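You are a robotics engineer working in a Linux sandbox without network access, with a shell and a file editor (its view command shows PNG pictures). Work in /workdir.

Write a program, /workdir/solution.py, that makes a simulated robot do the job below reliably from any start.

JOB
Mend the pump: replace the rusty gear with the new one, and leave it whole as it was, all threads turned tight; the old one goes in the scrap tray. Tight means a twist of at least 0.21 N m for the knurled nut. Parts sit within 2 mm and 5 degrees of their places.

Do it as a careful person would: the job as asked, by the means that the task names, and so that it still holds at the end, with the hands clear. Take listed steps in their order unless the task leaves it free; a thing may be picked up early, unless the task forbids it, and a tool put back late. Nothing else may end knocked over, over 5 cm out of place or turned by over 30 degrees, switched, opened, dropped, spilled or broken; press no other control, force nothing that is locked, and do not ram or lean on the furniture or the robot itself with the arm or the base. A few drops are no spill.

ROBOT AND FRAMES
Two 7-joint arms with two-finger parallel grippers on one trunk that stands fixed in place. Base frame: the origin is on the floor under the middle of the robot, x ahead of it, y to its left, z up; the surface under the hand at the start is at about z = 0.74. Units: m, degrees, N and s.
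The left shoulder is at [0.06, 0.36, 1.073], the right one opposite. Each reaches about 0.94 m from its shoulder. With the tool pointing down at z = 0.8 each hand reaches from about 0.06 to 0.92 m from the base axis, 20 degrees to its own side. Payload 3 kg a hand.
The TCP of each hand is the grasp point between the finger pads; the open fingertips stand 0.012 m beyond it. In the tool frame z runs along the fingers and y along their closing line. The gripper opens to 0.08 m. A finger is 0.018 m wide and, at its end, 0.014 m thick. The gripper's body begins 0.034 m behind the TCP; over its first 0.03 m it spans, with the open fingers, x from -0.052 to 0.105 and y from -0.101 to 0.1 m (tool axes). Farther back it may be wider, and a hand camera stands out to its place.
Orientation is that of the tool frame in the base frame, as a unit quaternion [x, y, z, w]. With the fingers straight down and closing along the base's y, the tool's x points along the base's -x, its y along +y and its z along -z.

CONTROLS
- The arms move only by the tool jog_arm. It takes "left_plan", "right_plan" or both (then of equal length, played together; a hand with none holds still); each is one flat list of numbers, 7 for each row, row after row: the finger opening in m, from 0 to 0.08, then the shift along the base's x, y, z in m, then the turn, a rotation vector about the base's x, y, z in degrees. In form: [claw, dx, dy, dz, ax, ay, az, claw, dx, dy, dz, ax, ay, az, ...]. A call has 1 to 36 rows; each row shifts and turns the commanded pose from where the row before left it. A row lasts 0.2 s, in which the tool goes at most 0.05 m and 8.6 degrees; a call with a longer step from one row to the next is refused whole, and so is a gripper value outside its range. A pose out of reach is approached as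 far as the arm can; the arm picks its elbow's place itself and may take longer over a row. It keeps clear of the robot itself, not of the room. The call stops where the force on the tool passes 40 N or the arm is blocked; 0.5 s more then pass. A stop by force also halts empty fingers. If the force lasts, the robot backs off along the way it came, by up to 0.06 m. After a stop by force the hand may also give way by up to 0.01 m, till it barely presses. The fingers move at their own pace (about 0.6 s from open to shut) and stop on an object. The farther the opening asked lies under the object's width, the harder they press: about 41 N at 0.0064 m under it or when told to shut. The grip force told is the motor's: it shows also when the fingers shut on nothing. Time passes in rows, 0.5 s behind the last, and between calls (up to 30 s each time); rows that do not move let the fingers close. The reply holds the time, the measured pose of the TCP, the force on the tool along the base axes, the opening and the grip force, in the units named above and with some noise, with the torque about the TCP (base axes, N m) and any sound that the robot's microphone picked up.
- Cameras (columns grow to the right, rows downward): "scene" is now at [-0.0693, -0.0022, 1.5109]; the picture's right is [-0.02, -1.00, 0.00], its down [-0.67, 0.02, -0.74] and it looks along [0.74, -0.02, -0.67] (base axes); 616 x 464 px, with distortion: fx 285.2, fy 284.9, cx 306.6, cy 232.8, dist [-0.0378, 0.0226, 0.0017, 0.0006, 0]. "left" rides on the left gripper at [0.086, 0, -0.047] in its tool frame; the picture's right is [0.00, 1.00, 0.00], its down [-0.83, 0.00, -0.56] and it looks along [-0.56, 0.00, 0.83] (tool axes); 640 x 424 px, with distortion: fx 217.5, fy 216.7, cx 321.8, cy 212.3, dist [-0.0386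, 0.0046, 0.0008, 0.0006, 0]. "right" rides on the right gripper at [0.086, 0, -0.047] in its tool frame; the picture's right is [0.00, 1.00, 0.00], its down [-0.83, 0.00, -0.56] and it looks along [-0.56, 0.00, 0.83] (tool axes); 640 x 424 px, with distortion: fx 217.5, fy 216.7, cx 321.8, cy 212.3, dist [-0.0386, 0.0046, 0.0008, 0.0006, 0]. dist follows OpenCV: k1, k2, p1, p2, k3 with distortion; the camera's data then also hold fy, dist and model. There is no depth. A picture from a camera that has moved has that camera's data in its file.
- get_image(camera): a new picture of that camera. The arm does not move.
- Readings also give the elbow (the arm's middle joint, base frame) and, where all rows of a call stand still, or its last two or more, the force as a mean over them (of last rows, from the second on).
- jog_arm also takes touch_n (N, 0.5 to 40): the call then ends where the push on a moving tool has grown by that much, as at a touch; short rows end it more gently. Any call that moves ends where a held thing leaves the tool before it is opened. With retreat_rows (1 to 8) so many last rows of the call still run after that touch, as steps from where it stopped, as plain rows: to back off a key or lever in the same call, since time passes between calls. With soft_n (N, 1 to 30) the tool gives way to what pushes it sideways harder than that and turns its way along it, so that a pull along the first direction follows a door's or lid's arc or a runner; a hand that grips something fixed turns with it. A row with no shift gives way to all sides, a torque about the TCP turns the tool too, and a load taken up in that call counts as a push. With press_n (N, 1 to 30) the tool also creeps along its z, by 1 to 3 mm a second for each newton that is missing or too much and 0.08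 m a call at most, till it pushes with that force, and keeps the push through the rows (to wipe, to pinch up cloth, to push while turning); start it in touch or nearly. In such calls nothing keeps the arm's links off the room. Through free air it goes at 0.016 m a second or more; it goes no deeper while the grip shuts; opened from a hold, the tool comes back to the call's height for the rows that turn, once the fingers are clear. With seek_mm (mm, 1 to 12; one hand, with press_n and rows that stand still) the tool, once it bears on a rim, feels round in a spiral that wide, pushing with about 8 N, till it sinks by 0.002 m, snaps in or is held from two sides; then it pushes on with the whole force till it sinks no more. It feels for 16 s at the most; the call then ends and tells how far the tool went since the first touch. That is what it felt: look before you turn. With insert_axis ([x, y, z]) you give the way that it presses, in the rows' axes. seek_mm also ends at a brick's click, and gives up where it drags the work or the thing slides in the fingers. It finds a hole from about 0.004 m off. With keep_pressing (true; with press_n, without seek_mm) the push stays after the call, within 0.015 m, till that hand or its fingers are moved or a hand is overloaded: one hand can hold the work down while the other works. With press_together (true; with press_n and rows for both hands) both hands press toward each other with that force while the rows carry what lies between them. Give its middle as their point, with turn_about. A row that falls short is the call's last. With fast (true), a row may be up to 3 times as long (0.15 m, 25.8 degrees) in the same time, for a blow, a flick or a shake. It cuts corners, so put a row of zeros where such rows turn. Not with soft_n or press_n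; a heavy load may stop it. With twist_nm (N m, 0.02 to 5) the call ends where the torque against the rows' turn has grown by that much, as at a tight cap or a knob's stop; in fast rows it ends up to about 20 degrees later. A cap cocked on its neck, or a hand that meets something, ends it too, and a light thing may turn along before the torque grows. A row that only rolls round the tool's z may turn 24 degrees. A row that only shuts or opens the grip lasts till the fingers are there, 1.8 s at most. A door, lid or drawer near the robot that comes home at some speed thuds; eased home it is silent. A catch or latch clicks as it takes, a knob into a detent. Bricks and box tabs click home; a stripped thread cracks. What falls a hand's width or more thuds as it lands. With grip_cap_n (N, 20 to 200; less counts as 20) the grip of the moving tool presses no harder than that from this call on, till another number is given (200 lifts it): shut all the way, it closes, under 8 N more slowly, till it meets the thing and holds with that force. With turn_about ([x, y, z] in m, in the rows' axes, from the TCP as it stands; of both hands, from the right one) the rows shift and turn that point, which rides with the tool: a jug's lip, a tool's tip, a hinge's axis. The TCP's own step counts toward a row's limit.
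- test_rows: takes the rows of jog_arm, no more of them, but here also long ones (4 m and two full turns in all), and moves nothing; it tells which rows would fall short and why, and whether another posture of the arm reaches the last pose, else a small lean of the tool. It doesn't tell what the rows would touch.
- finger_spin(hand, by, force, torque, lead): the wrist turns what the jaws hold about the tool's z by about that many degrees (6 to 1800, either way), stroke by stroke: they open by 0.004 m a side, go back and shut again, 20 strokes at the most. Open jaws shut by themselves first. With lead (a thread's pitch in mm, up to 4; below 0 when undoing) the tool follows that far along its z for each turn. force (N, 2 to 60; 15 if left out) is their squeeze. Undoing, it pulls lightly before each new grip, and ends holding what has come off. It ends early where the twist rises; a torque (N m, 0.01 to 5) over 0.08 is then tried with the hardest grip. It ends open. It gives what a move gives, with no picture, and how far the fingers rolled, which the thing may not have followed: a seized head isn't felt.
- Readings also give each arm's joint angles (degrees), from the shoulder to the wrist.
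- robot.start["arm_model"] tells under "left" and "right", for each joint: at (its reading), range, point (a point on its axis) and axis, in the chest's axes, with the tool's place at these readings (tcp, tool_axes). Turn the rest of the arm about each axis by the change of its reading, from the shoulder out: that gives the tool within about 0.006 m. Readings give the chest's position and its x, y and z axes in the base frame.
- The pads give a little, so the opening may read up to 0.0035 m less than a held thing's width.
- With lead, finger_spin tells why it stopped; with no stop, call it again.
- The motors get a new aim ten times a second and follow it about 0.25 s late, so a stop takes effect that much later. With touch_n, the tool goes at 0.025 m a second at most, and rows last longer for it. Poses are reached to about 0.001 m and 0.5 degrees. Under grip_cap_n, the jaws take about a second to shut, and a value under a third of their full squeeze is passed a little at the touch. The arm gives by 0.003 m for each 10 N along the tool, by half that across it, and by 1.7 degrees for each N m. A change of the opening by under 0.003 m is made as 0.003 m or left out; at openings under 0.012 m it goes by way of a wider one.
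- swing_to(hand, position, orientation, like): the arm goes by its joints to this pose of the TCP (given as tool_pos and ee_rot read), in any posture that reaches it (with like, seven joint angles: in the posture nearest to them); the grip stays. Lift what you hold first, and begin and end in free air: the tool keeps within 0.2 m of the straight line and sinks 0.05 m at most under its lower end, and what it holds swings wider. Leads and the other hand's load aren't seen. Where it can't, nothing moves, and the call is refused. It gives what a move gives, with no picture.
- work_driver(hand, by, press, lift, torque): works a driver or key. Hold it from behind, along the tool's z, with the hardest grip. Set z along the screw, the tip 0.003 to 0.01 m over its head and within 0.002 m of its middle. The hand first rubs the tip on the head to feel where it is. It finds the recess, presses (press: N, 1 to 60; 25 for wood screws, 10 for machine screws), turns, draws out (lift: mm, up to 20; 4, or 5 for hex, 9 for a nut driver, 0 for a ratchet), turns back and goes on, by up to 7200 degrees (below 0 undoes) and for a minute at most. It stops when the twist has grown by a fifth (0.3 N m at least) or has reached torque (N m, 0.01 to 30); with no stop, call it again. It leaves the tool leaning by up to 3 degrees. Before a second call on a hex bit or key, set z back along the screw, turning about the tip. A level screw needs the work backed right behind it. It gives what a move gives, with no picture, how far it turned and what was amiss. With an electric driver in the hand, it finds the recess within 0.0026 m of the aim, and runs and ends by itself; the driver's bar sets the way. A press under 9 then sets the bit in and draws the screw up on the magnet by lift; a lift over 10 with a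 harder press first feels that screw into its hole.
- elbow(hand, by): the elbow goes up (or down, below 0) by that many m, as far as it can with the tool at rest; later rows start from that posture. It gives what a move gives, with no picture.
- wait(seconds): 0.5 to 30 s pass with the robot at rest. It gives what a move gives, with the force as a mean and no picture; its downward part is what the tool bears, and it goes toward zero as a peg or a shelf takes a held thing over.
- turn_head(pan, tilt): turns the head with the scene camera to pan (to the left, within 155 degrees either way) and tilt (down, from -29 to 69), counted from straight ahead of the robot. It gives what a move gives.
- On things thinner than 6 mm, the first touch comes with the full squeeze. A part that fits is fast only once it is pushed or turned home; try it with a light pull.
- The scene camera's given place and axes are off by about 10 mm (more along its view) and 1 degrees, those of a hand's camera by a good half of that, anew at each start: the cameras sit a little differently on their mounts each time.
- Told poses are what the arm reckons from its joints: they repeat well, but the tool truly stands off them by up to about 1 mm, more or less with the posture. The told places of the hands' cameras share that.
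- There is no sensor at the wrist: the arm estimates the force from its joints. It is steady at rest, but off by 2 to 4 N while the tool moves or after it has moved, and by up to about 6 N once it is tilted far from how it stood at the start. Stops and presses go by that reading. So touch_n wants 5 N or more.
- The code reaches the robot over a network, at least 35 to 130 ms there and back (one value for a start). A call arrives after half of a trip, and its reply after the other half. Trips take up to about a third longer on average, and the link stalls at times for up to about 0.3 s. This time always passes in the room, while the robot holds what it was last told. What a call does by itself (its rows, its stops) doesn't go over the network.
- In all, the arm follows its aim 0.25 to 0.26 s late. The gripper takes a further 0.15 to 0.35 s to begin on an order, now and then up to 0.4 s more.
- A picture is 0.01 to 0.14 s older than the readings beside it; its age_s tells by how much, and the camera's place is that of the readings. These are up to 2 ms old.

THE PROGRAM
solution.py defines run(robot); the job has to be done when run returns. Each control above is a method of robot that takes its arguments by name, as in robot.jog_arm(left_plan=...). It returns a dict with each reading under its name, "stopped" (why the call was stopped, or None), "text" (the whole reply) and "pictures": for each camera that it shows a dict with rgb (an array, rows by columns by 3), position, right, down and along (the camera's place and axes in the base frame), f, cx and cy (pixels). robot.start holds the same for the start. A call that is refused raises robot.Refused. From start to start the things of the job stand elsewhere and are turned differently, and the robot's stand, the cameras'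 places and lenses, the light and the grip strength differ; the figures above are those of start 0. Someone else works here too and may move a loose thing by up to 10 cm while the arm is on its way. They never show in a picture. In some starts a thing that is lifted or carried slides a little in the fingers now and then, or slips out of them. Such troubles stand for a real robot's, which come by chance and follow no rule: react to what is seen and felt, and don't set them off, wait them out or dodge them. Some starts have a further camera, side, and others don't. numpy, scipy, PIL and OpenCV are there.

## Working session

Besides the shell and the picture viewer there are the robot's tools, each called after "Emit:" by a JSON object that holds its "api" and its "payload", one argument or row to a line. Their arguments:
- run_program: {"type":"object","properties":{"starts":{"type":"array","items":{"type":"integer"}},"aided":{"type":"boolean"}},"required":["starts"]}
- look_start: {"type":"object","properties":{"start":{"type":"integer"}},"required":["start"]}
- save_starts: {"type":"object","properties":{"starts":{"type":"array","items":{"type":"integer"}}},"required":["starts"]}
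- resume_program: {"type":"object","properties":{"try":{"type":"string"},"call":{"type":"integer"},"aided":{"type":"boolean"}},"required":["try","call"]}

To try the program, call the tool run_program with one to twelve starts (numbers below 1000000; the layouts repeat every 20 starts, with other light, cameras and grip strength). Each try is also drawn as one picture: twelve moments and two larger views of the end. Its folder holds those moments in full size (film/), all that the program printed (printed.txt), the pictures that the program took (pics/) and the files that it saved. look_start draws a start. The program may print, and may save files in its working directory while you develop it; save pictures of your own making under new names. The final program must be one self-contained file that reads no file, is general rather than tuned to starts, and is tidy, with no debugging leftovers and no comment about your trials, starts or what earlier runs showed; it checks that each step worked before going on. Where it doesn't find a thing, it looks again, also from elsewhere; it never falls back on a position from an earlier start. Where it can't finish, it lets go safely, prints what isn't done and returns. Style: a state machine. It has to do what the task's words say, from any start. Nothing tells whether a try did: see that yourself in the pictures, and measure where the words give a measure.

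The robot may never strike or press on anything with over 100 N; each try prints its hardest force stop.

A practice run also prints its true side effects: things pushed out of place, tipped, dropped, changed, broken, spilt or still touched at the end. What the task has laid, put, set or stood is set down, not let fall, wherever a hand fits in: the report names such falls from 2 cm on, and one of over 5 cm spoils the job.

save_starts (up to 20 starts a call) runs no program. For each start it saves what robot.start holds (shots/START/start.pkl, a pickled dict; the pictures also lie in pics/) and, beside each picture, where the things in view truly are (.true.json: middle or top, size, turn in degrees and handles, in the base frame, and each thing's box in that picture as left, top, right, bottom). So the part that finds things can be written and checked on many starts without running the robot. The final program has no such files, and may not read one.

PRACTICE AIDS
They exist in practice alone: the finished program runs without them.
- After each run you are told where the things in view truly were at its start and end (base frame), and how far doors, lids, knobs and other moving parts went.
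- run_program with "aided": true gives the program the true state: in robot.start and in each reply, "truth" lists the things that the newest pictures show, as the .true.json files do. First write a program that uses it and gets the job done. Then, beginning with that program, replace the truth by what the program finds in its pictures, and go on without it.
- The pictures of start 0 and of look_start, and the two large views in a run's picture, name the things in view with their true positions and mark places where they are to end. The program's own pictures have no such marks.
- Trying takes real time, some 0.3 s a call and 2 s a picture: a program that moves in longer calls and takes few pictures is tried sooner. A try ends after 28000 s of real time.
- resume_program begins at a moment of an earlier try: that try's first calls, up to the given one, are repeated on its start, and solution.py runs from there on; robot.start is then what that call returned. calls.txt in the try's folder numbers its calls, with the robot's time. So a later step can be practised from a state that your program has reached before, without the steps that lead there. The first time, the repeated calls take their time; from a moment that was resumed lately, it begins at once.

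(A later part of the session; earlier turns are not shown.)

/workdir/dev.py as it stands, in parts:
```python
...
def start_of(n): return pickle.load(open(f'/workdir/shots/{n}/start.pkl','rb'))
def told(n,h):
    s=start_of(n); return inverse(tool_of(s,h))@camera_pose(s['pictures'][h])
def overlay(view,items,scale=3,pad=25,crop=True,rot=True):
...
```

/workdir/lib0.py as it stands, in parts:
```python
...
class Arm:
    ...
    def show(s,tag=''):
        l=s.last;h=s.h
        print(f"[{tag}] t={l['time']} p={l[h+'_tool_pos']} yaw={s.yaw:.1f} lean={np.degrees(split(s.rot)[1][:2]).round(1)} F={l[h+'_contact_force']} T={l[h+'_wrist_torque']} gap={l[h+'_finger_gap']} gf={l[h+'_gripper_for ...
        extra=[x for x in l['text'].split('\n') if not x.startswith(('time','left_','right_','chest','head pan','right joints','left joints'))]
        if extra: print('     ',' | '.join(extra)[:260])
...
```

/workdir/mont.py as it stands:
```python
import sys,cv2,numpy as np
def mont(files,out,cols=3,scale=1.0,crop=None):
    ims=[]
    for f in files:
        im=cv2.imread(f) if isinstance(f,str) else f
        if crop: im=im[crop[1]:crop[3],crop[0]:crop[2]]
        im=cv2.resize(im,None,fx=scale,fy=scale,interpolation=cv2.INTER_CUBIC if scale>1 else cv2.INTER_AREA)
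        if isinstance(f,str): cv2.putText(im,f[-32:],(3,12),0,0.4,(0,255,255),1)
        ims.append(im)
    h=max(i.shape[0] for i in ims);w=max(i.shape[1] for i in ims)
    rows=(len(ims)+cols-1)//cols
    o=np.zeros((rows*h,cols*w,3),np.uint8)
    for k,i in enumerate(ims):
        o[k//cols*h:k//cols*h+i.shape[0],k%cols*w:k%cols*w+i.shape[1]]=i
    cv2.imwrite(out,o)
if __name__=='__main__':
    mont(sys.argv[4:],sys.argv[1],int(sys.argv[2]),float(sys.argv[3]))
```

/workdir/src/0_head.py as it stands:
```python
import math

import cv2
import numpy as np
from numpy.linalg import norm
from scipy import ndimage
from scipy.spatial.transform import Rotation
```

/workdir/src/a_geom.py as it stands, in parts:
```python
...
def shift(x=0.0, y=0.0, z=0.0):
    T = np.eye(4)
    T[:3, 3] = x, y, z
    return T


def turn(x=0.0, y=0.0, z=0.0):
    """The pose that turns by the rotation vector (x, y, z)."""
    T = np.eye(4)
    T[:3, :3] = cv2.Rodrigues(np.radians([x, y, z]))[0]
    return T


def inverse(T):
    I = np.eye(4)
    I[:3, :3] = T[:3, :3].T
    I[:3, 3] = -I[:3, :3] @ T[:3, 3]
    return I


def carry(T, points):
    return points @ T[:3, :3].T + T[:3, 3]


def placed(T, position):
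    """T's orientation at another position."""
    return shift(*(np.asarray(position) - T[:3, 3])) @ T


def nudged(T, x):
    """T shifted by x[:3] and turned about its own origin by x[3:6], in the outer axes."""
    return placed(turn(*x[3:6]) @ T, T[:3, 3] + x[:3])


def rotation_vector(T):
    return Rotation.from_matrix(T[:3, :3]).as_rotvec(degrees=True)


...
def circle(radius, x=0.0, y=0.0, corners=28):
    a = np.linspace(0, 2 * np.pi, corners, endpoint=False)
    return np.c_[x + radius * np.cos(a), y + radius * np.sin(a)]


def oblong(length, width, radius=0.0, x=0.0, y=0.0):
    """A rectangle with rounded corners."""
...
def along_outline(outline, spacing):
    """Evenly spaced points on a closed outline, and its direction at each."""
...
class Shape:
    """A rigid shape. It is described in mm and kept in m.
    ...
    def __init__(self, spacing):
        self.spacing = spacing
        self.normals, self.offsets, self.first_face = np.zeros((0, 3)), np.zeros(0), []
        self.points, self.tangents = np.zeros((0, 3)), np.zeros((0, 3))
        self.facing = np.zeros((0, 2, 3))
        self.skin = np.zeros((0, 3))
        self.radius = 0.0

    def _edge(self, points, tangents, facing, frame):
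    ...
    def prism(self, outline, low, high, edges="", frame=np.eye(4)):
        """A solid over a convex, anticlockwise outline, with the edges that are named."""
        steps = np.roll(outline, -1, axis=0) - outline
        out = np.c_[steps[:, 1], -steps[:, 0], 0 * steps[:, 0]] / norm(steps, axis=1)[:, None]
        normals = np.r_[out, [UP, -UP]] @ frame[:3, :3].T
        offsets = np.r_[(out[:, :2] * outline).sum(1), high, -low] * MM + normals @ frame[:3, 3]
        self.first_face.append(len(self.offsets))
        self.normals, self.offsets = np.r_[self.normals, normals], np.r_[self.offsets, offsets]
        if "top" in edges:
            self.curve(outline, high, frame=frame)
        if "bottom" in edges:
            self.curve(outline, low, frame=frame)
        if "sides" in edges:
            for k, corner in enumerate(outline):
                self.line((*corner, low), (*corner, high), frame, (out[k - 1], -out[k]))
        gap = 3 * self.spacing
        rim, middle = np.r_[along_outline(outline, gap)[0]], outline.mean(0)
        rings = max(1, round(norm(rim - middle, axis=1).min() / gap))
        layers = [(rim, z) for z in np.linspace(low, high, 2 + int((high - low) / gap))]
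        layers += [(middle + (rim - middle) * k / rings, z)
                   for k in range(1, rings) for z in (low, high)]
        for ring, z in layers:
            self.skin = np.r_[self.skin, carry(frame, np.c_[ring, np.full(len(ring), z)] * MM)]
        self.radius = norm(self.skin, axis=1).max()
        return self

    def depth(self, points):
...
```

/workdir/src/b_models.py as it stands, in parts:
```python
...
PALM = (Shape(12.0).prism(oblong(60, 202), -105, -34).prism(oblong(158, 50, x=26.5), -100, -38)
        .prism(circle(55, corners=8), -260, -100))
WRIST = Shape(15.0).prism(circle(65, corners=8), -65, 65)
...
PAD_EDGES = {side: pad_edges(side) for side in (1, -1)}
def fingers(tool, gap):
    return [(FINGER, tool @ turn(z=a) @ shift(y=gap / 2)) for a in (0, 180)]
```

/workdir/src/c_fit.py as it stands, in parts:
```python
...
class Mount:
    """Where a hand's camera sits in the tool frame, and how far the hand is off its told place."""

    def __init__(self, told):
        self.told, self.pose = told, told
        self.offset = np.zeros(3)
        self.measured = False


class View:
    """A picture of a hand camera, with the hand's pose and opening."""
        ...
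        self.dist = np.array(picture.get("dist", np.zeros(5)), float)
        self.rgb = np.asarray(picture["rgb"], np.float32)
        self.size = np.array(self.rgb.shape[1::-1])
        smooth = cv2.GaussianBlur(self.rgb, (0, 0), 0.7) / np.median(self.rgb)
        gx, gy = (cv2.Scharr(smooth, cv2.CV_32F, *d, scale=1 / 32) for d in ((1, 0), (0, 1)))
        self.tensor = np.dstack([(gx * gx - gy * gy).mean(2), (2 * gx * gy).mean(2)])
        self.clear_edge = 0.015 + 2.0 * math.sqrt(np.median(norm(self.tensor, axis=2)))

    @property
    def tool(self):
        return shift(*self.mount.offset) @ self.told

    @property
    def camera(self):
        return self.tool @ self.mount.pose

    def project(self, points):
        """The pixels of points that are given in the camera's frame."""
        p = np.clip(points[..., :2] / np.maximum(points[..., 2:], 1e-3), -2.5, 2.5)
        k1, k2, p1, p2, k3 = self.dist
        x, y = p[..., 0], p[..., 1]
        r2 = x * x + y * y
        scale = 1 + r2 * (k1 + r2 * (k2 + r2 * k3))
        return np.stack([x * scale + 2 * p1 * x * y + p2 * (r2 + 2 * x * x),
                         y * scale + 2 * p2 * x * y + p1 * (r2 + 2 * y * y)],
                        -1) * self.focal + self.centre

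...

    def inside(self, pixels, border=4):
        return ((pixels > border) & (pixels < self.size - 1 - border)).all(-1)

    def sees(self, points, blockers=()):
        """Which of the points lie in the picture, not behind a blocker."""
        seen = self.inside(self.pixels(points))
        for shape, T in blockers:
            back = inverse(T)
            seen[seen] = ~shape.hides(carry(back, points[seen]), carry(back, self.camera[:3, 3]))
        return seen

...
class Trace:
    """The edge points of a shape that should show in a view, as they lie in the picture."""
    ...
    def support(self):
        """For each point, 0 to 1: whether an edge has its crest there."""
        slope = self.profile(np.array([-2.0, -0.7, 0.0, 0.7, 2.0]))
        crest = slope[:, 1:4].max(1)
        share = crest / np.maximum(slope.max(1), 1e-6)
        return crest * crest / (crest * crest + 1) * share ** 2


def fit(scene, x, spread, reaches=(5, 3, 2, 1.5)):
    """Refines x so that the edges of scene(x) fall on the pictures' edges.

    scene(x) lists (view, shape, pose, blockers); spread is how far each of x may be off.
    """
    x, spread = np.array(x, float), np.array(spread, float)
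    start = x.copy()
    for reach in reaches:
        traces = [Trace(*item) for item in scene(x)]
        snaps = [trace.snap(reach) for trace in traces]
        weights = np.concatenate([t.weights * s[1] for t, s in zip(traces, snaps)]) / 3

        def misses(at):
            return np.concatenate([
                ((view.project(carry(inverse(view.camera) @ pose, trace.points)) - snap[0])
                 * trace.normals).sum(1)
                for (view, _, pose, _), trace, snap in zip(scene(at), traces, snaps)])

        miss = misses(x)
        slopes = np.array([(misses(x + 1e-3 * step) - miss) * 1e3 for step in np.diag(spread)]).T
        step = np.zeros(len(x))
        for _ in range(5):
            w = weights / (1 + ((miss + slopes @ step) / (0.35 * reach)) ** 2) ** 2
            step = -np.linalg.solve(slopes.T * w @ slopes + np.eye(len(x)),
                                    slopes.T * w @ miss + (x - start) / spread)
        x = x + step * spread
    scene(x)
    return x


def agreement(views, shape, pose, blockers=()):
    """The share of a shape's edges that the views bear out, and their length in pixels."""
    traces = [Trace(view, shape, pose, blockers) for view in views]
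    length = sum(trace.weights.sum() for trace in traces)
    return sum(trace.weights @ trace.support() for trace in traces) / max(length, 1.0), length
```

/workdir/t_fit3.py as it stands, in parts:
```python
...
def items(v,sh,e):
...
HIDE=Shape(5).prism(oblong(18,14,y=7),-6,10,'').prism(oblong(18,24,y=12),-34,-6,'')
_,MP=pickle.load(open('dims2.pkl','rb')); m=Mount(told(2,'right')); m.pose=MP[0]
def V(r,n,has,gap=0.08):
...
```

View /workdir/v/a.png

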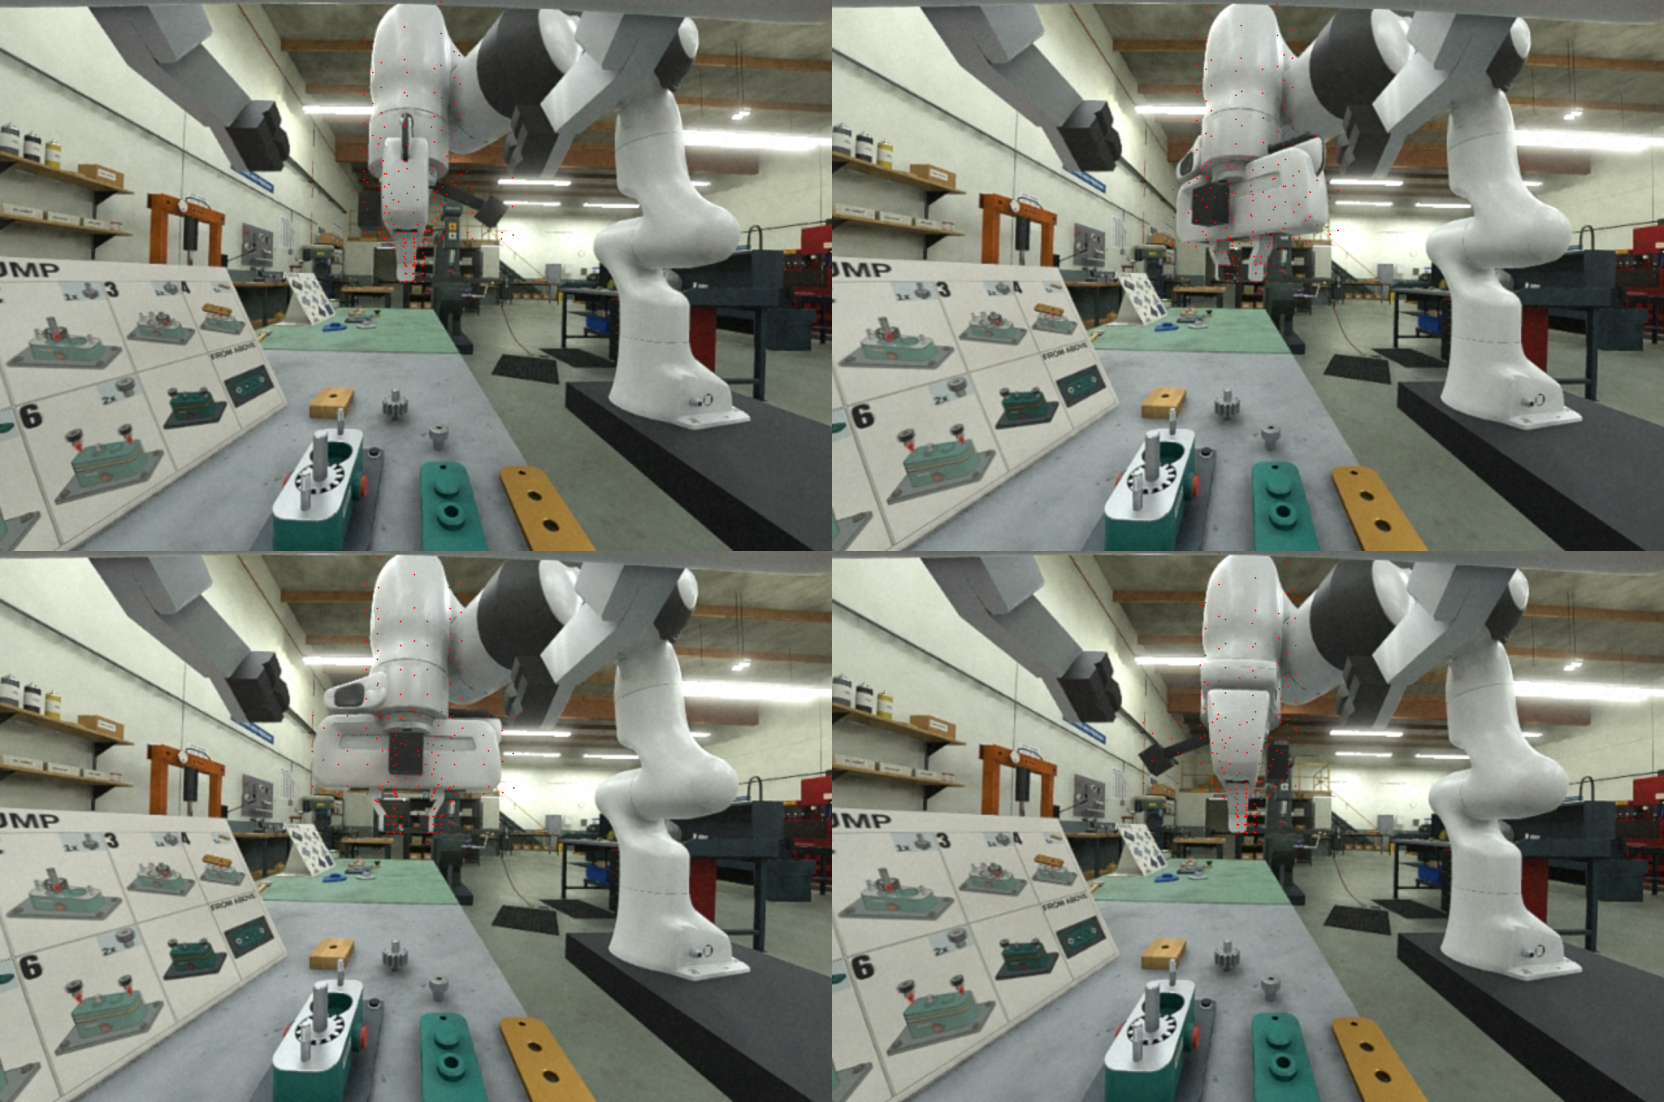

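```bash
cd /workdir && python3 - <<'E'
s=open('/workdir/src/b_models.py').read()
s=s.replace(".prism(circle(55, corners=8), -260, -100))",".prism(circle(85, corners=8), -145, -105).prism(circle(55, corners=8), -260, -145))")
open('/workdir/src/b_models.py','w').write(s)
from dev import *
from mont import mont
ims=[]
for n in range(20):
    s=start_of(n); ims.append(cv2.rotate(s['pictures']['right']['rgb'][:,:,::-1].copy(),cv2.ROTATE_180))
    cv2.putText(ims[-1],str(n),(3,24),0,1.0,(0,255,255),2)
mont(ims,'v/a.png',4,.6)
print(start_of(0)['arm_model']['left']['range'][6],start_of(0)['arm_model']['left']['axis'][6], list(start_of(0).keys()))
E
```

```text
[-209.0, 119.0] [0.0002, 0.0001, 1.0] ['stopped', 'text', 'time', 'left_tool_pos', 'left_ee_rot', 'left_contact_force', 'left_wrist_torque', 'left_finger_gap', 'left_gripper_force', 'left_joint angles', 'left_elbow', 'right_tool_pos', 'right_ee_rot', 'right_contact_force', 'right_wrist_torque', 'right_finger_gap', 'right_gripper_force', 'right_joint angles', 'right_elbow', 'chest position', 'chest axes', 'head pan, tilt', 'pictures', 'arm_model']
```

View /workdir/v/a.png

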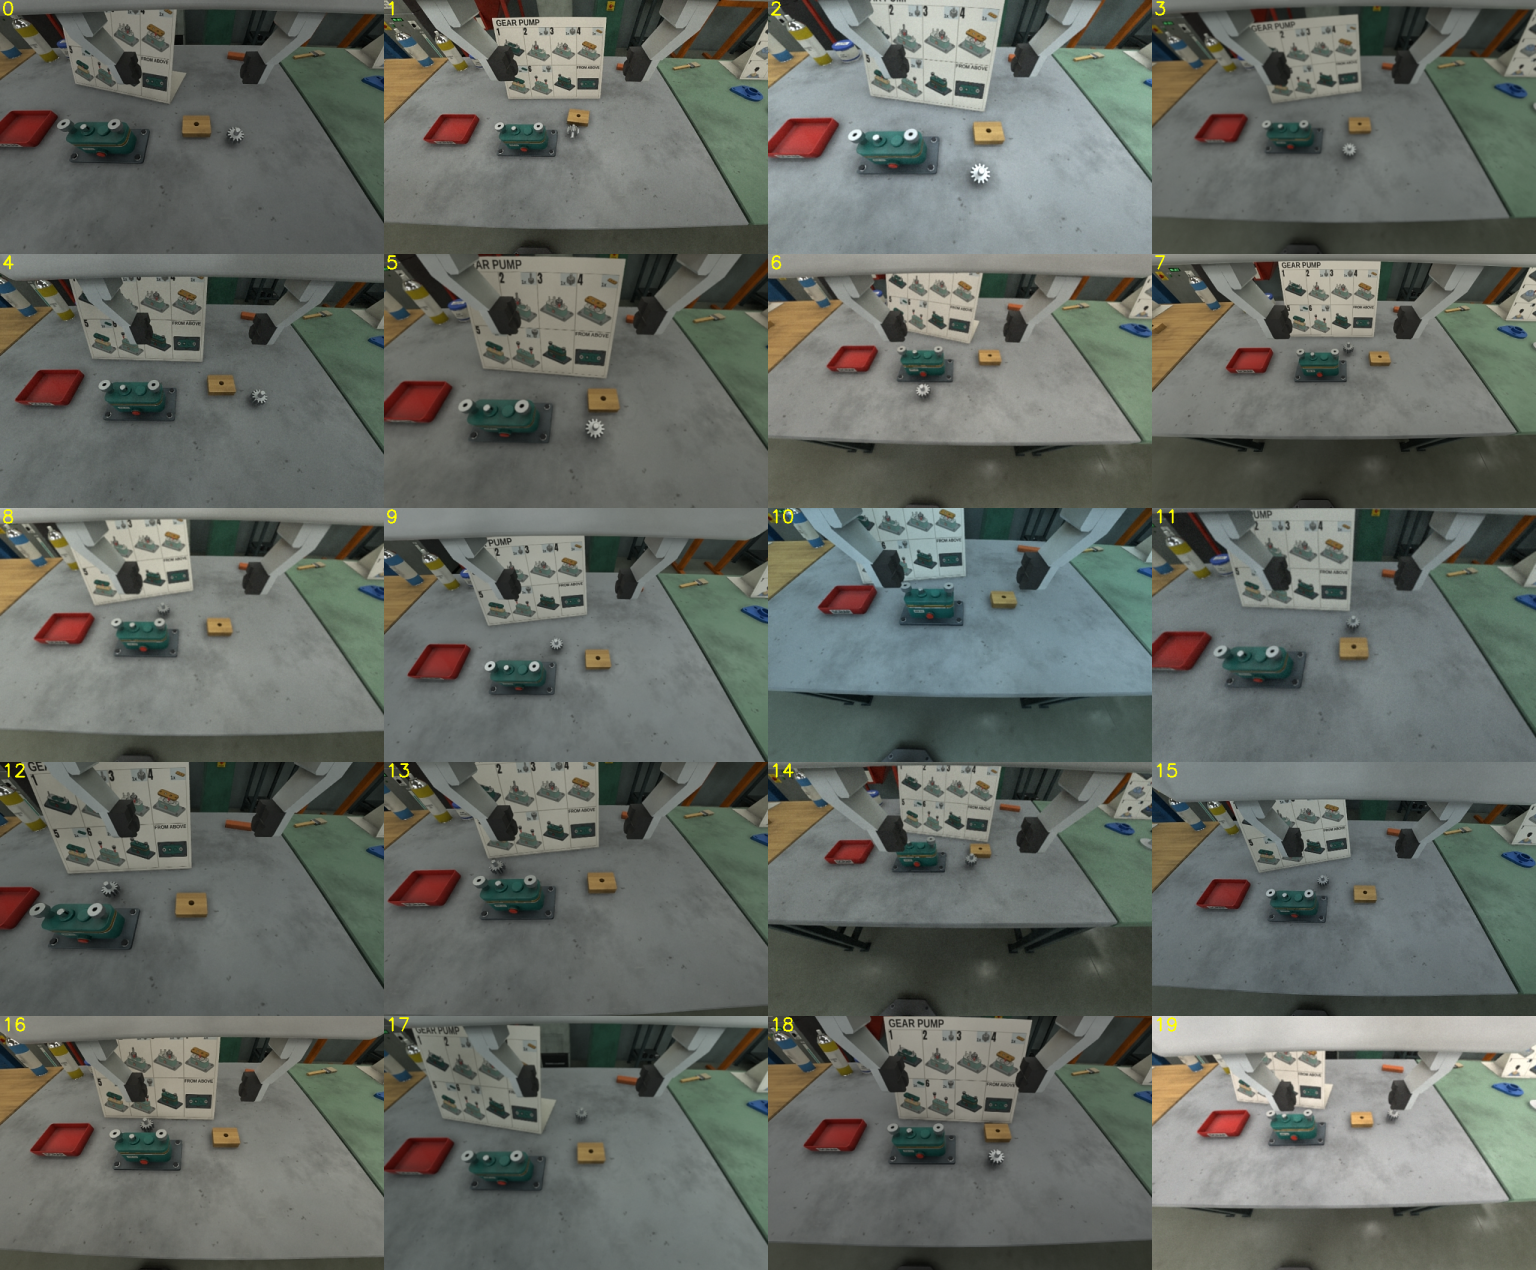

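```bash
cd /workdir && python3 - <<'E'
s=open('/workdir/src/c_fit.py').read()
s=s.replace('''    def project(self, points):''','''    @cached_property
    def crests(self):
        """For edges of eight directions: how much more a pixel is on one than its neighbours."""
        maps = []
        for a in np.arange(8) * np.pi / 4:
            square = np.maximum(self.tensor @ np.float32([math.cos(a), math.sin(a)]), 0)
            edge = square / (square + self.clear_edge ** 2)
            maps.append(cv2.GaussianBlur(edge, (0, 0), 0.6) - cv2.GaussianBlur(edge, (0, 0), 3.5))
        return np.pad(np.array(maps), ((0, 0), (1, 1), (1, 1)))

    @cached_property
    def colours(self):
        """Brightness, redness and blueness, as logarithms."""
        r, g, b = np.log(cv2.GaussianBlur(self.rgb, (0, 0), 1.3) + 4).transpose(2, 0, 1)
        return np.dstack([(r + g + b) / 3, r - g, b - g])

    def project(self, points):''')
s=s.replace('''    def inside(self''','''    def on_level(self, pixel, z):
        """Where the ray through a pixel meets the level z."""
        K = np.diag([*self.focal, 1.0])
        K[:2, 2] = self.centre
        ray = self.camera[:3, :3] @ [*cv2.undistortPoints(np.array(pixel, float), K, self.dist).flat, 1]
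        return self.camera[:3, 3] + ray * (z - self.camera[2, 3]) / min(ray[2], -1e-3)

    def inside(self''')
s=s.replace('''def fit(scene''','''    def slid(self, shifts):
        """How well the edges fall on the picture's after each of the shifts (pixels)."""
        every = 1 + len(self.points) // 250
        x, y = (self.pixels[::every, None] + shifts + 1.5).astype(np.int32).transpose(2, 0, 1)
        nx, ny = self.normals[::every].T
        direction = np.round(np.arctan2(ny, nx) * 8 / np.pi).astype(int)[:, None] % 8
        width, height = self.view.size
        found = self.view.crests[direction, y.clip(0, height + 1), x.clip(0, width + 1)]
        return every * self.weights[::every] @ found


def fit(scene''').replace('''share ** 2


    def slid''','''share ** 2

    def slid''')
s+='''

def search(views, shape, poses, reach, axes=np.eye(3)[:2], blockers=()):
    """Slides each pose along two axes, by up to reach. Returns the poses, the likeliest first."""
    blockers = [[*view.hand, *blockers] for view in views]
    middle = carry(poses[0], shape.middle)
    slopes = [(view.pixels(middle + 1e-3 * axes) - view.pixels(middle)) * 1e3 for view in views]
    step = 1.3 / max(norm(slope, axis=1).max() for slope in slopes)
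    grid = np.mgrid[-reach:reach:step, -reach:reach:step].reshape(2, -1).T
    grid = grid[norm(grid, axis=1) < reach]
    found = []
    for pose in poses:
        scores = sum(Trace(view, shape, pose, hiding).slid(grid @ slope)
                     for view, slope, hiding in zip(views, slopes, blockers))
        found.append((scores.max(), shift(*grid[scores.argmax()] @ axes) @ pose))
    return sorted(found, key=lambda item: -item[0])
'''
s=s.replace('''    @cached_property
    def crests''','''    @property
    def hand(self):
        return [(PALM_FRONT, self.tool), *fingers(self.tool, self.gap)]

    @cached_property
    def crests''')
open('/workdir/src/c_fit.py','w').write(s)
s=open('/workdir/src/a_geom.py').read()
s=s.replace("        self.radius = 0.0\n","        self.radius, self.middle = 0.0, np.zeros(3)\n").replace("        self.radius = norm(self.skin, axis=1).max()\n","        self.radius = norm(self.skin, axis=1).max()\n        self.middle = (self.skin.min(0) + self.skin.max(0)) / 2\n").replace("np.r_[along_outline(outline, gap)[0]]","along_outline(outline, gap)[0]")
open('/workdir/src/a_geom.py','w').write(s)
s=open('/workdir/src/b_models.py').read()
s=s.replace("WRIST =","PALM_FRONT = Shape(12.0).prism(oblong(44, 202), -105, -33)\nWRIST =")
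open('/workdir/src/b_models.py','w').write(s)
s=open('/workdir/src/0_head.py').read().replace("import math\n","import math\nfrom functools import cached_property\n")
open('/workdir/src/0_head.py','w').write(s)
E
cat >> src/c_fit.py <<'E'


def pads_in(view):
    """The scene of a view's own finger pads."""
    return [(view, shape, view.tool @ shift(y=side * view.gap / 2), ())
            for side, shape in PAD_EDGES.items()]


def mount_by_pads(view):
    """Moves the view's camera mount to where the open fingers show."""
    mount, pixels = view.mount, np.mgrid[-45:46, -45:46].reshape(2, -1).T
    to_pads = -inverse(mount.told)[:3, :3].T @ inverse(mount.told)[:3, 3]
    found = []
    for nearer in np.arange(-0.14, 0.15, 0.02):
        mount.pose = shift(*nearer * to_pads * -1) @ mount.told
        scores = sum(Trace(*item).slid(pixels) for item in pads_in(view))
        depth = inverse(mount.pose)[2, 3]
        found.append((scores.max(), mount.pose @ shift(*-pixels[scores.argmax()] / view.focal * depth)))
    start = max(found, key=lambda item: item[0])[1]

    def scene(x):
        mount.pose = nudged(start, x)
        return pads_in(view)

    fit(scene, np.zeros(6), [0.005] * 3 + [0.4] * 3, (4, 3, 2, 1.5))
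E
sed -i 's/    to_pads = -inverse(mount.told)\[:3, :3\].T @ inverse(mount.told)\[:3, 3\]\n//' src/c_fit.py
python3 - <<'E'
s=open('/workdir/src/c_fit.py').read()
s=s.replace("    to_pads = -inverse(mount.told)[:3, :3].T @ inverse(mount.told)[:3, 3]\n","").replace("for nearer in np.arange(-0.14, 0.15, 0.02):\n        mount.pose = shift(*nearer * to_pads * -1) @ mount.told","for farther in np.arange(0.84, 1.17, 0.02):\n        mount.pose = placed(mount.told, farther * mount.told[:3, 3])")
open('/workdir/src/c_fit.py','w').write(s)
from dev import *
from mont import mont
np.set_printoptions(precision=1,suppress=True,linewidth=170)
ims=[]
for n in range(20):
  s=start_of(n); o=[]
  for h in ('right','left'):
    m=Mount(told(n,h)); v=View(s['pictures'][h],m,s[h+'_tool_pos'],s[h+'_finger_gap']); t=time.time(); mount_by_pads(v)
    a=np.mean([agreement([v],sh,T)[0] for _,sh,T,_ in pads_in(v)])
    o+=[h,(m.pose-m.told)[:3,3]*1e3,rotation_vector(m.pose@inverse(m.told)),round(a,2)]
    if n in (2,7,13,11) and h=='right': o+=['true',(pickle.load(open('dims2.pkl','rb'))[1][(2,7,13,11).index(n)]-m.pose)[:3,3]*1e3]
  print(n,*o,round(time.time()-t,2))
E
```

```text
0 right [ 2.7  1.3 -3.8] [-0.2  0.   0.1] 0.96 left [-2.8  6.6 12.7] [-0.3 -0.   0.1] 0.95 0.17
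1 right [-2.1 -3.7  1.6] [ 0.2  0.  -0.1] 0.95 left [ 3.3  7.6 -3.5] [ 0.3 -0.  -0.2] 0.88 0.16
2 right [3.  1.2 1.2] [-0.4 -0.   0.3] 0.95 true [-0.   1.3  0.1] left [ 3.7 -6.8 -1.8] [ 0.8 -0.  -0.4] 0.94 0.16
3 right [-0.1 -1.1 -2.5] [-0.4 -0.   0.2] 0.95 left [ 2.4  0.3 -0.8] [ 0.3  0.  -0.2] 0.98 0.16
4 right [ 0.1  8.3 -8.2] [ 0.1 -0.  -0.1] 0.98 left [ 1.5 -6.4 -5.9] [ 0.2 -0.  -0.1] 0.88 0.15
5 right [-6.9  1.7  6.1] [-0.   0.  -0.1] 0.96 left [  1.   -3.4 -10.3] [ 0.4  0.  -0.3] 0.99 0.16
6 right [ 3.2 -3.4 -7.7] [ 0.  -0.  -0.1] 0.91 left [-2.  -0.1  9.4] [ 0.2  0.  -0.1] 0.98 0.15
7 right [ 0.4  1.5 -2.4] [ 0.2 -0.  -0. ] 0.99 true [0.1 0.2 0.3] left [-5.3  3.7  3.9] [ 0. -0. -0.] 0.98 0.16
8 right [ 0.6  2.4 -4.2] [ 0.  -0.1 -0. ] 0.98 left [-8.8 -2.4  3.4] [ 0.2 -0.   0. ] 0.96 0.16
9 right [  2.6  -6.5 -10.8] [-0. -0.  0.] 0.9 left [ 3.2 -0.7  2. ] [ 0.3 -0.  -0.1] 0.91 0.16
10 right [-5.7  2.   5.9] [ 0.5  0.1 -0.3] 0.97 left [-6.7  0.  10.6] [-0.2 -0.   0.1] 0.92 0.16
11 right [ 1.2 -0.9 -0.6] [-0. -0. -0.] 0.93 true [0.6 0.2 1.1] left [-0.8  0.7 -1. ] [-0.1 -0.1  0.1] 0.91 0.16
12 right [-3.1  4.2  7.8] [-0.2 -0.1  0.1] 0.97 left [ 2.5 -3.6 -0.5] [ 0.1 -0.1 -0. ] 0.94 0.16
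13 right [-0.7 -1.9  3.6] [-0.4 -0.   0.3] 0.97 true [-0.1  1.7 -0.2] left [-3.   0.3  4.8] [-0.  0. -0.] 0.9 0.17
14 right [-8.7  3.4  0.5] [ 0.3 -0.1 -0.2] 0.98 left [7.1 8.3 6.9] [0.1 0.  0. ] 0.88 0.17
15 right [  0.3   5.9 -15.2] [ 0.3  0.  -0.2] 0.98 left [-3.1 -5.2  0.7] [ 0.2  0.  -0.1] 0.98 0.17
16 right [  8.8   2.6 -10. ] [-0.4 -0.   0.1] 0.98 left [ 3.1  0.8 -3.3] [ 0.4  0.  -0.2] 0.87 0.16
17 right [ 5.7 11.1 -3.7] [-0.3  0.   0.2] 0.96 left [-2.7 -2.4 -0.9] [-0.2  0.   0.1] 0.92 0.17
18 right [-0.3  2.   4.7] [ 0.3  0.  -0.1] 0.93 left [3.3 5.2 0.3] [-0.3  0.   0.1] 0.98 0.16
19 right [  3.1  -0.9 -13.7] [-0.4 -0.   0.2] 0.97 left [-0.9 -2.6 -4.5] [-0.1 -0.1  0.1] 0.9 0.16
```

```bash
cd /workdir && python3 - <<'E'
from dev import *
np.set_printoptions(precision=2,suppress=True,linewidth=190)
for n in range(0,20,2):
    s=start_of(n); h='right'
    T={}
    for f in glob.glob(f'shots/{n}/pics/*.true.json'):
        for t in json.load(open(f))['things']: T[t['name']]=t
    m=Mount(told(n,h)); v=View(s['pictures'][h],m,s[h+'_tool_pos'],s[h+'_finger_gap']); mount_by_pads(v)
    p=np.array(T['wear plate']['centre']);p[2]=.74
    def c(d,r=1):
        q=v.pixels(p+d).round().astype(int)
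        if not v.inside(q): return np.full(3,np.nan)
        return v.colours[q[1]-r:q[1]+r+1,q[0]-r:q[0]+r+1].mean((0,1))
    med=np.median(v.colours.reshape(-1,3),0); t=c([-.1,.1,0],6)
    print(n,'tab-med',t-med,'teal',c([-.018,-.02,.075])-t,'tray',c([.05,.27,.004])-t,'block',c([.06,-.215,.024])-t,'bench',c([.1,-.75,0],4)-t,'floor',c([-.33,-.2,0],4)-t,'leaf',np.percentile(v.colours[[300,330,360],:][:,330:430].reshape(-1,3),[70],axis=0)[0]-t,round(v.clear_edge,3))
E
```

```text
0 tab-med [0.09 0.   0.01] teal [-0.51 -0.37 -0.06] tray [-0.64  1.22 -0.12] block [-0.01  0.25 -0.47] bench [-0.24 -0.15 -0.15] floor [nan nan nan] leaf [ 0.24  0.04 -0.06] 0.035
2 tab-med [ 0.03 -0.01  0.01] teal [-0.51 -0.37 -0.05] tray [-0.59  1.12 -0.11] block [ 0.05  0.23 -0.44] bench [-0.11 -0.14 -0.14] floor [nan nan nan] leaf [ 0.23  0.05 -0.06] 0.035
4 tab-med [ 0.07 -0.01  0.  ] teal [-0.7  -0.46 -0.06] tray [-0.63  1.17 -0.12] block [-0.05  0.25 -0.46] bench [-0.25 -0.14 -0.14] floor [nan nan nan] leaf [ 0.21  0.06 -0.05] 0.04
6 tab-med [0.14 0.01 0.03] teal [-0.81 -0.6  -0.07] tray [-0.56  1.03 -0.09] block [-0.02  0.23 -0.45] bench [-0.26 -0.16 -0.16] floor [-0.53 -0.01 -0.09] leaf [ 0.19  0.04 -0.05] 0.035
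8 tab-med [ 0.11 -0.    0.01] teal [-0.76 -0.54 -0.06] tray [-0.59  1.1  -0.1 ] block [-0.07  0.23 -0.46] bench [-0.31 -0.15 -0.15] floor [nan nan nan] leaf [ 0.17  0.04 -0.04] 0.034
10 tab-med [ 0.13 -0.    0.03] teal [-0.68 -0.6  -0.06] tray [-0.6   1.11 -0.1 ] block [-0.06  0.24 -0.47] bench [-0.2  -0.15 -0.15] floor [-0.54 -0.01 -0.11] leaf [ 0.14  0.04 -0.02] 0.035
12 tab-med [ 0.04 -0.    0.01] teal [-0.64 -0.43 -0.06] tray [-0.64  1.17 -0.11] block [ 0.07  0.25 -0.46] bench [-0.14 -0.15 -0.14] floor [nan nan nan] leaf [ 0.37  0.05 -0.06] 0.033
14 tab-med [ 0.26 -0.    0.06] teal [-0.82 -0.71 -0.07] tray [-0.55  1.11 -0.1 ] block [-0.04  0.25 -0.48] bench [-0.24 -0.16 -0.16] floor [-0.89 -0.   -0.12] leaf [ 0.2   0.05 -0.05] 0.047
16 tab-med [0.05 0.   0.01] teal [-0.6  -0.47 -0.06] tray [-0.59  1.13 -0.1 ] block [-0.    0.23 -0.47] bench [-0.19 -0.15 -0.15] floor [nan nan nan] leaf [ 0.21  0.05 -0.05] 0.031
18 tab-med [0.09 0.   0.01] teal [-0.78 -0.6  -0.06] tray [-0.59  1.12 -0.09] block [-0.03  0.24 -0.46] bench [-0.21 -0.15 -0.15] floor [nan nan nan] leaf [ 0.25  0.04 -0.05] 0.031
```

```bash
cd /workdir && python3 - <<'E'
from dev import *
np.set_printoptions(precision=3,suppress=True,linewidth=190)
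for n,p in ((2,(.63,-.1)),(13,(.68,0)),(1,(.63,-.1))):
    s,log=pickle.load(open(f'runs/012_start{n}/log.pkl','rb')); m=Mount(told(n,'right')); o=[]
    ring=np.c_[np.r_[circle(.13,*p,60),circle(.15,*p,60)],np.full(120,.74)]
    for l in log:
        v=View(l['pic'],m,l['after']['right_tool_pos'],l['after']['right_finger_gap'])
        q=v.pixels(ring[v.sees(ring,v.hand)]).round().astype(int)
        o.append(np.median(v.colours[q[:,1],q[:,0]],0))
    print(np.array(o).T)
E
```

```text
[[ 5.062  4.956  5.034  5.022  5.026  5.014  5.025  5.046  5.028  5.061  5.041  5.014  4.987  5.045  5.022]
 [-0.072 -0.071 -0.071 -0.072 -0.071 -0.073 -0.07  -0.07  -0.071 -0.071 -0.07  -0.072 -0.072 -0.073 -0.072]
 [ 0.021  0.018  0.025  0.019  0.019  0.02   0.023  0.021  0.02   0.018  0.023  0.016  0.018  0.02   0.021]]
[[ 4.499  4.524  4.468  4.517  4.463  4.502  4.474  4.462  4.553  4.502  4.505  4.595  4.497  4.592  4.56 ]
 [-0.04  -0.039 -0.04  -0.039 -0.041 -0.04  -0.04  -0.035 -0.04  -0.04  -0.036 -0.036 -0.041 -0.04  -0.039]
 [-0.026 -0.028 -0.026 -0.026 -0.027 -0.026 -0.025 -0.021 -0.024 -0.026 -0.021 -0.026 -0.028 -0.027 -0.027]]
[[ 4.842  4.624  4.674  4.648  4.722  4.671  4.643  4.594  4.674  4.743  4.638  4.599  4.659  4.599  4.757]
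 [-0.026 -0.025 -0.026 -0.026 -0.027 -0.026 -0.027 -0.021 -0.026 -0.025 -0.026 -0.028 -0.025 -0.026 -0.027]
 [-0.026 -0.031 -0.028 -0.03  -0.029 -0.03  -0.028 -0.023 -0.028 -0.031 -0.029 -0.033 -0.031 -0.028 -0.027]]
```

```bash
cd /workdir && python3 - <<'E'
s=open('/workdir/src/c_fit.py').read()
s=s.replace('''        self.offset = np.zeros(3)
''','''        self.offset = np.zeros(3)
        self.grey = None
''').replace('''    """Where a hand's camera sits in the tool frame, and how far the hand is off its told place."""''','''    """A hand's camera: its pose in the tool frame, the hand's own error, the table's hue in it."""''')
a=s.index('    @cached_property\n    def colours'); b=s.index('    def project(')
s=s[:a]+'''    @cached_property
    def raw_hue(self):
        """Redness and blueness, as logarithms."""
        r, g, b = np.log(cv2.GaussianBlur(self.rgb, (0, 0), 1.3) + 4).transpose(2, 0, 1)
        return np.dstack([r - g, b - g])

    def hue_within(self, hue, tolerance):
        return norm(self.raw_hue - self.mount.grey - hue, axis=2) < tolerance

    @cached_property
    def bare(self):
        """The pixels that show the bare table: wide, even stretches of its hue."""
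        light = np.log(cv2.GaussianBlur(self.rgb.mean(2), (0, 0), 1.3) + 4)
        even = np.hypot(*np.gradient(light)) < 0.022
        even = ndimage.binary_opening(even & self.hue_within((0, 0), 0.04), iterations=2)
        labels = ndimage.label(even)[0]
        return even & (np.bincount(labels.ravel()) > 2500)[labels]

'''+s[b:]
open('/workdir/src/c_fit.py','w').write(s)
E
cat > src/d_table.py <<'E'
# ----------------------------------------------------------------------------
# The table top
# ----------------------------------------------------------------------------

CELL = 0.004


def cells_round(middle, reach):
    """A level grid of points."""
    x, y = np.mgrid[-reach:reach:CELL, -reach:reach:CELL]
    return np.dstack([x, y, 0 * x]) + middle


def sampled(view, image, cells, blockers):
    """An image's values at the cells, and whether the view shows each of them."""
    seen = view.sees(cells.reshape(-1, 3), [*view.hand, *blockers]).reshape(cells.shape[:2])
    seen = ndimage.binary_erosion(seen, iterations=2)
    pixels = view.pixels(cells).astype(np.float32)
    return seen * cv2.remap(image.astype(np.float32), pixels, None, cv2.INTER_LINEAR), seen


def spots(views, masks, middle, reach, size, blockers):
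    """Places on the level of `middle` where the masks show a patch of about this size."""
    cells = cells_round(middle, reach)
    marks, seen = np.sum([sampled(view, mask, cells, blockers)
                          for view, mask in zip(views, masks)], axis=0)
    likeness = (marks / np.maximum(seen, 1)) ** 2
    patch = (ndimage.gaussian_filter(likeness, 0.25 * size / CELL)
             - ndimage.gaussian_filter(likeness, 0.8 * size / CELL))
    peaks = (patch == ndimage.maximum_filter(patch, round(size / CELL))) & (patch > 0.17)
    return list(cells[peaks][np.argsort(-patch[peaks])])


class TableMap:
    """Where the table is bare, and where something that isn't known may stand."""

    def __init__(self, middle):
        self.cells = cells_round(middle, 0.7)
        self.z = middle[2]
        self.bare, self.covered, self.behind_known = np.zeros((3, *self.cells.shape[:2]), bool)
        self.room, self.bank = np.zeros(self.bare.shape), np.zeros((0, 3))

    def add(self, view, known):
        in_view = sampled(view, view.bare, self.cells, ())[1]
        bare, seen = sampled(view, view.bare, self.cells, known)
        sharp = norm(self.cells - view.camera[:3, 3], axis=2) < 0.7
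        self.bare |= (bare > 0.5) & sharp
        self.behind_known |= in_view & ~seen
        free = ~ndimage.binary_opening(~self.bare, np.ones((5, 5)))
        self.room = ndimage.distance_transform_edt(free) * CELL
        # What is not known is taken for a bank that rises steeply from its border.
        unknown = ndimage.binary_opening(~free & ~self.behind_known, np.ones((5, 5)))
        height = np.minimum(2 * ndimage.distance_transform_edt(unknown) * CELL, 0.27)
        self.height = height
        self.bank = (self.cells + height[..., None] * UP)[::3, ::3][unknown[::3, ::3]]

    def room_at(self, points):
        """How far the bare table reaches round each of the points."""
        index = np.round((points - self.cells[0, 0])[..., :2] / CELL).astype(int)
        return self.room[tuple(np.moveaxis(index.clip(0, len(self.room) - 1), -1, 0))]
E
cat > t_map.py <<'E'
from dev import *
from mont import mont
np.set_printoptions(precision=3,suppress=True,linewidth=190)
def whole(P): return [(CASING,P),(PLATE,P@shift(z=.054)),(COVER,P@shift(z=.062)),(DRIVE_GEAR,P@shift(.0195,0,.019))]+[(NUT,P@shift(s*.058,0,.076)) for s in (-1,1)]
ims=[];ims2=[]
for n in (2,7,13,1,6,11):
    s,log=pickle.load(open(f'runs/012_start{n}/log.pkl','rb')); m=Mount(told(n,'right'))
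    T={t['name']:t for l in [s]+[l['after'] for l in log] for t in l['truth']}
    p=np.array(T['wear plate']['centre']);p[2]=.74; P=shift(*p)@turn(z=90)
    vs=[View(l['pic'],m,l['after']['right_tool_pos'],l['after']['right_finger_gap']) for l in log]
    mount_by_pads(vs[0])
    ring=np.c_[np.r_[circle(.13,*p[:2],60),circle(.15,*p[:2],60)],np.full(120,.74)]
    q=vs[0].pixels(ring[vs[0].sees(ring,vs[0].hand)]).round().astype(int); m.grey=np.median(vs[0].raw_hue[q[:,1],q[:,0]],0)
    known=whole(P)+[(TRAY,shift(*(p+[.05,.3,0]))@turn(z=90)),(BLOCK,shift(*T['gear block']['centre'][:2],.74)@turn(z=T['gear block']['yaw']))]
    tm=TableMap(p); t=time.time(); use=[vs[i] for i in (0,13,14,2,5,7)]
    for v in use: tm.add(v,known)
    t1=time.time()
    sp=spots(use,[~v.bare&v.hue_within((0,0),.1) for v in use],p+[0,0,.02],.6,.045,known)
    print(n,round(t1-t,1),round(time.time()-t1,1),T['new gear']['centre'],len(sp),np.array(sp)[:4,:2].tolist() if 0 else np.array(sp)[:4,:2].ravel())
    im=np.dstack([tm.room*4000,tm.behind_known*120,tm.height*900+(tm.height>0)*60]).clip(0,255).astype(np.uint8)
    for k,q in enumerate(sp[:8]):
        i=((q-tm.cells[0,0])[:2]/CELL).astype(int); cv2.circle(im,(int(i[1]),int(i[0])),6,(255,255,255),1)
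    ims.append(im[::-1,::-1][40:280]); o=use[0].rgb[:,:,::-1].copy(); o[use[0].bare]*=[1,.6,1]; ims2.append(cv2.rotate(o.astype(np.uint8),cv2.ROTATE_180))
mont(ims,'v/a.png',3,1.5); mont(ims2,'v/b.png',3,.8)
E
python3 t_map.py
```

```text
2 0.9 0.4 [0.57, -0.302, 0.767] 80 [ 0.574 -0.3    0.662 -0.012  0.322 -0.628  0.666 -0.184]
7 1.0 0.4 [0.839, -0.21, 0.767] 67 [ 0.838 -0.208  0.398 -0.66   0.762 -0.012  1.13   0.32 ]
13 1.1 0.5 [0.798, 0.093, 0.767] 70 [ 0.792  0.096  0.712  0.084  0.384 -0.508  0.348 -0.568]
1 1.0 0.5 [0.666, -0.258, 0.762] 74 [ 0.666 -0.26   0.286 -0.66   0.666 -0.016  0.33  -0.588]
6 1.0 0.4 [0.627, -0.111, 0.767] 71 [ 0.622 -0.112  0.394 -0.64   0.762 -0.012  1.034  0.116]
11 1.0 0.5 [0.777, -0.342, 0.767] 73 [ 0.77  -0.34   0.05  -0.028  0.666 -0.012  0.078 -0.564]
```

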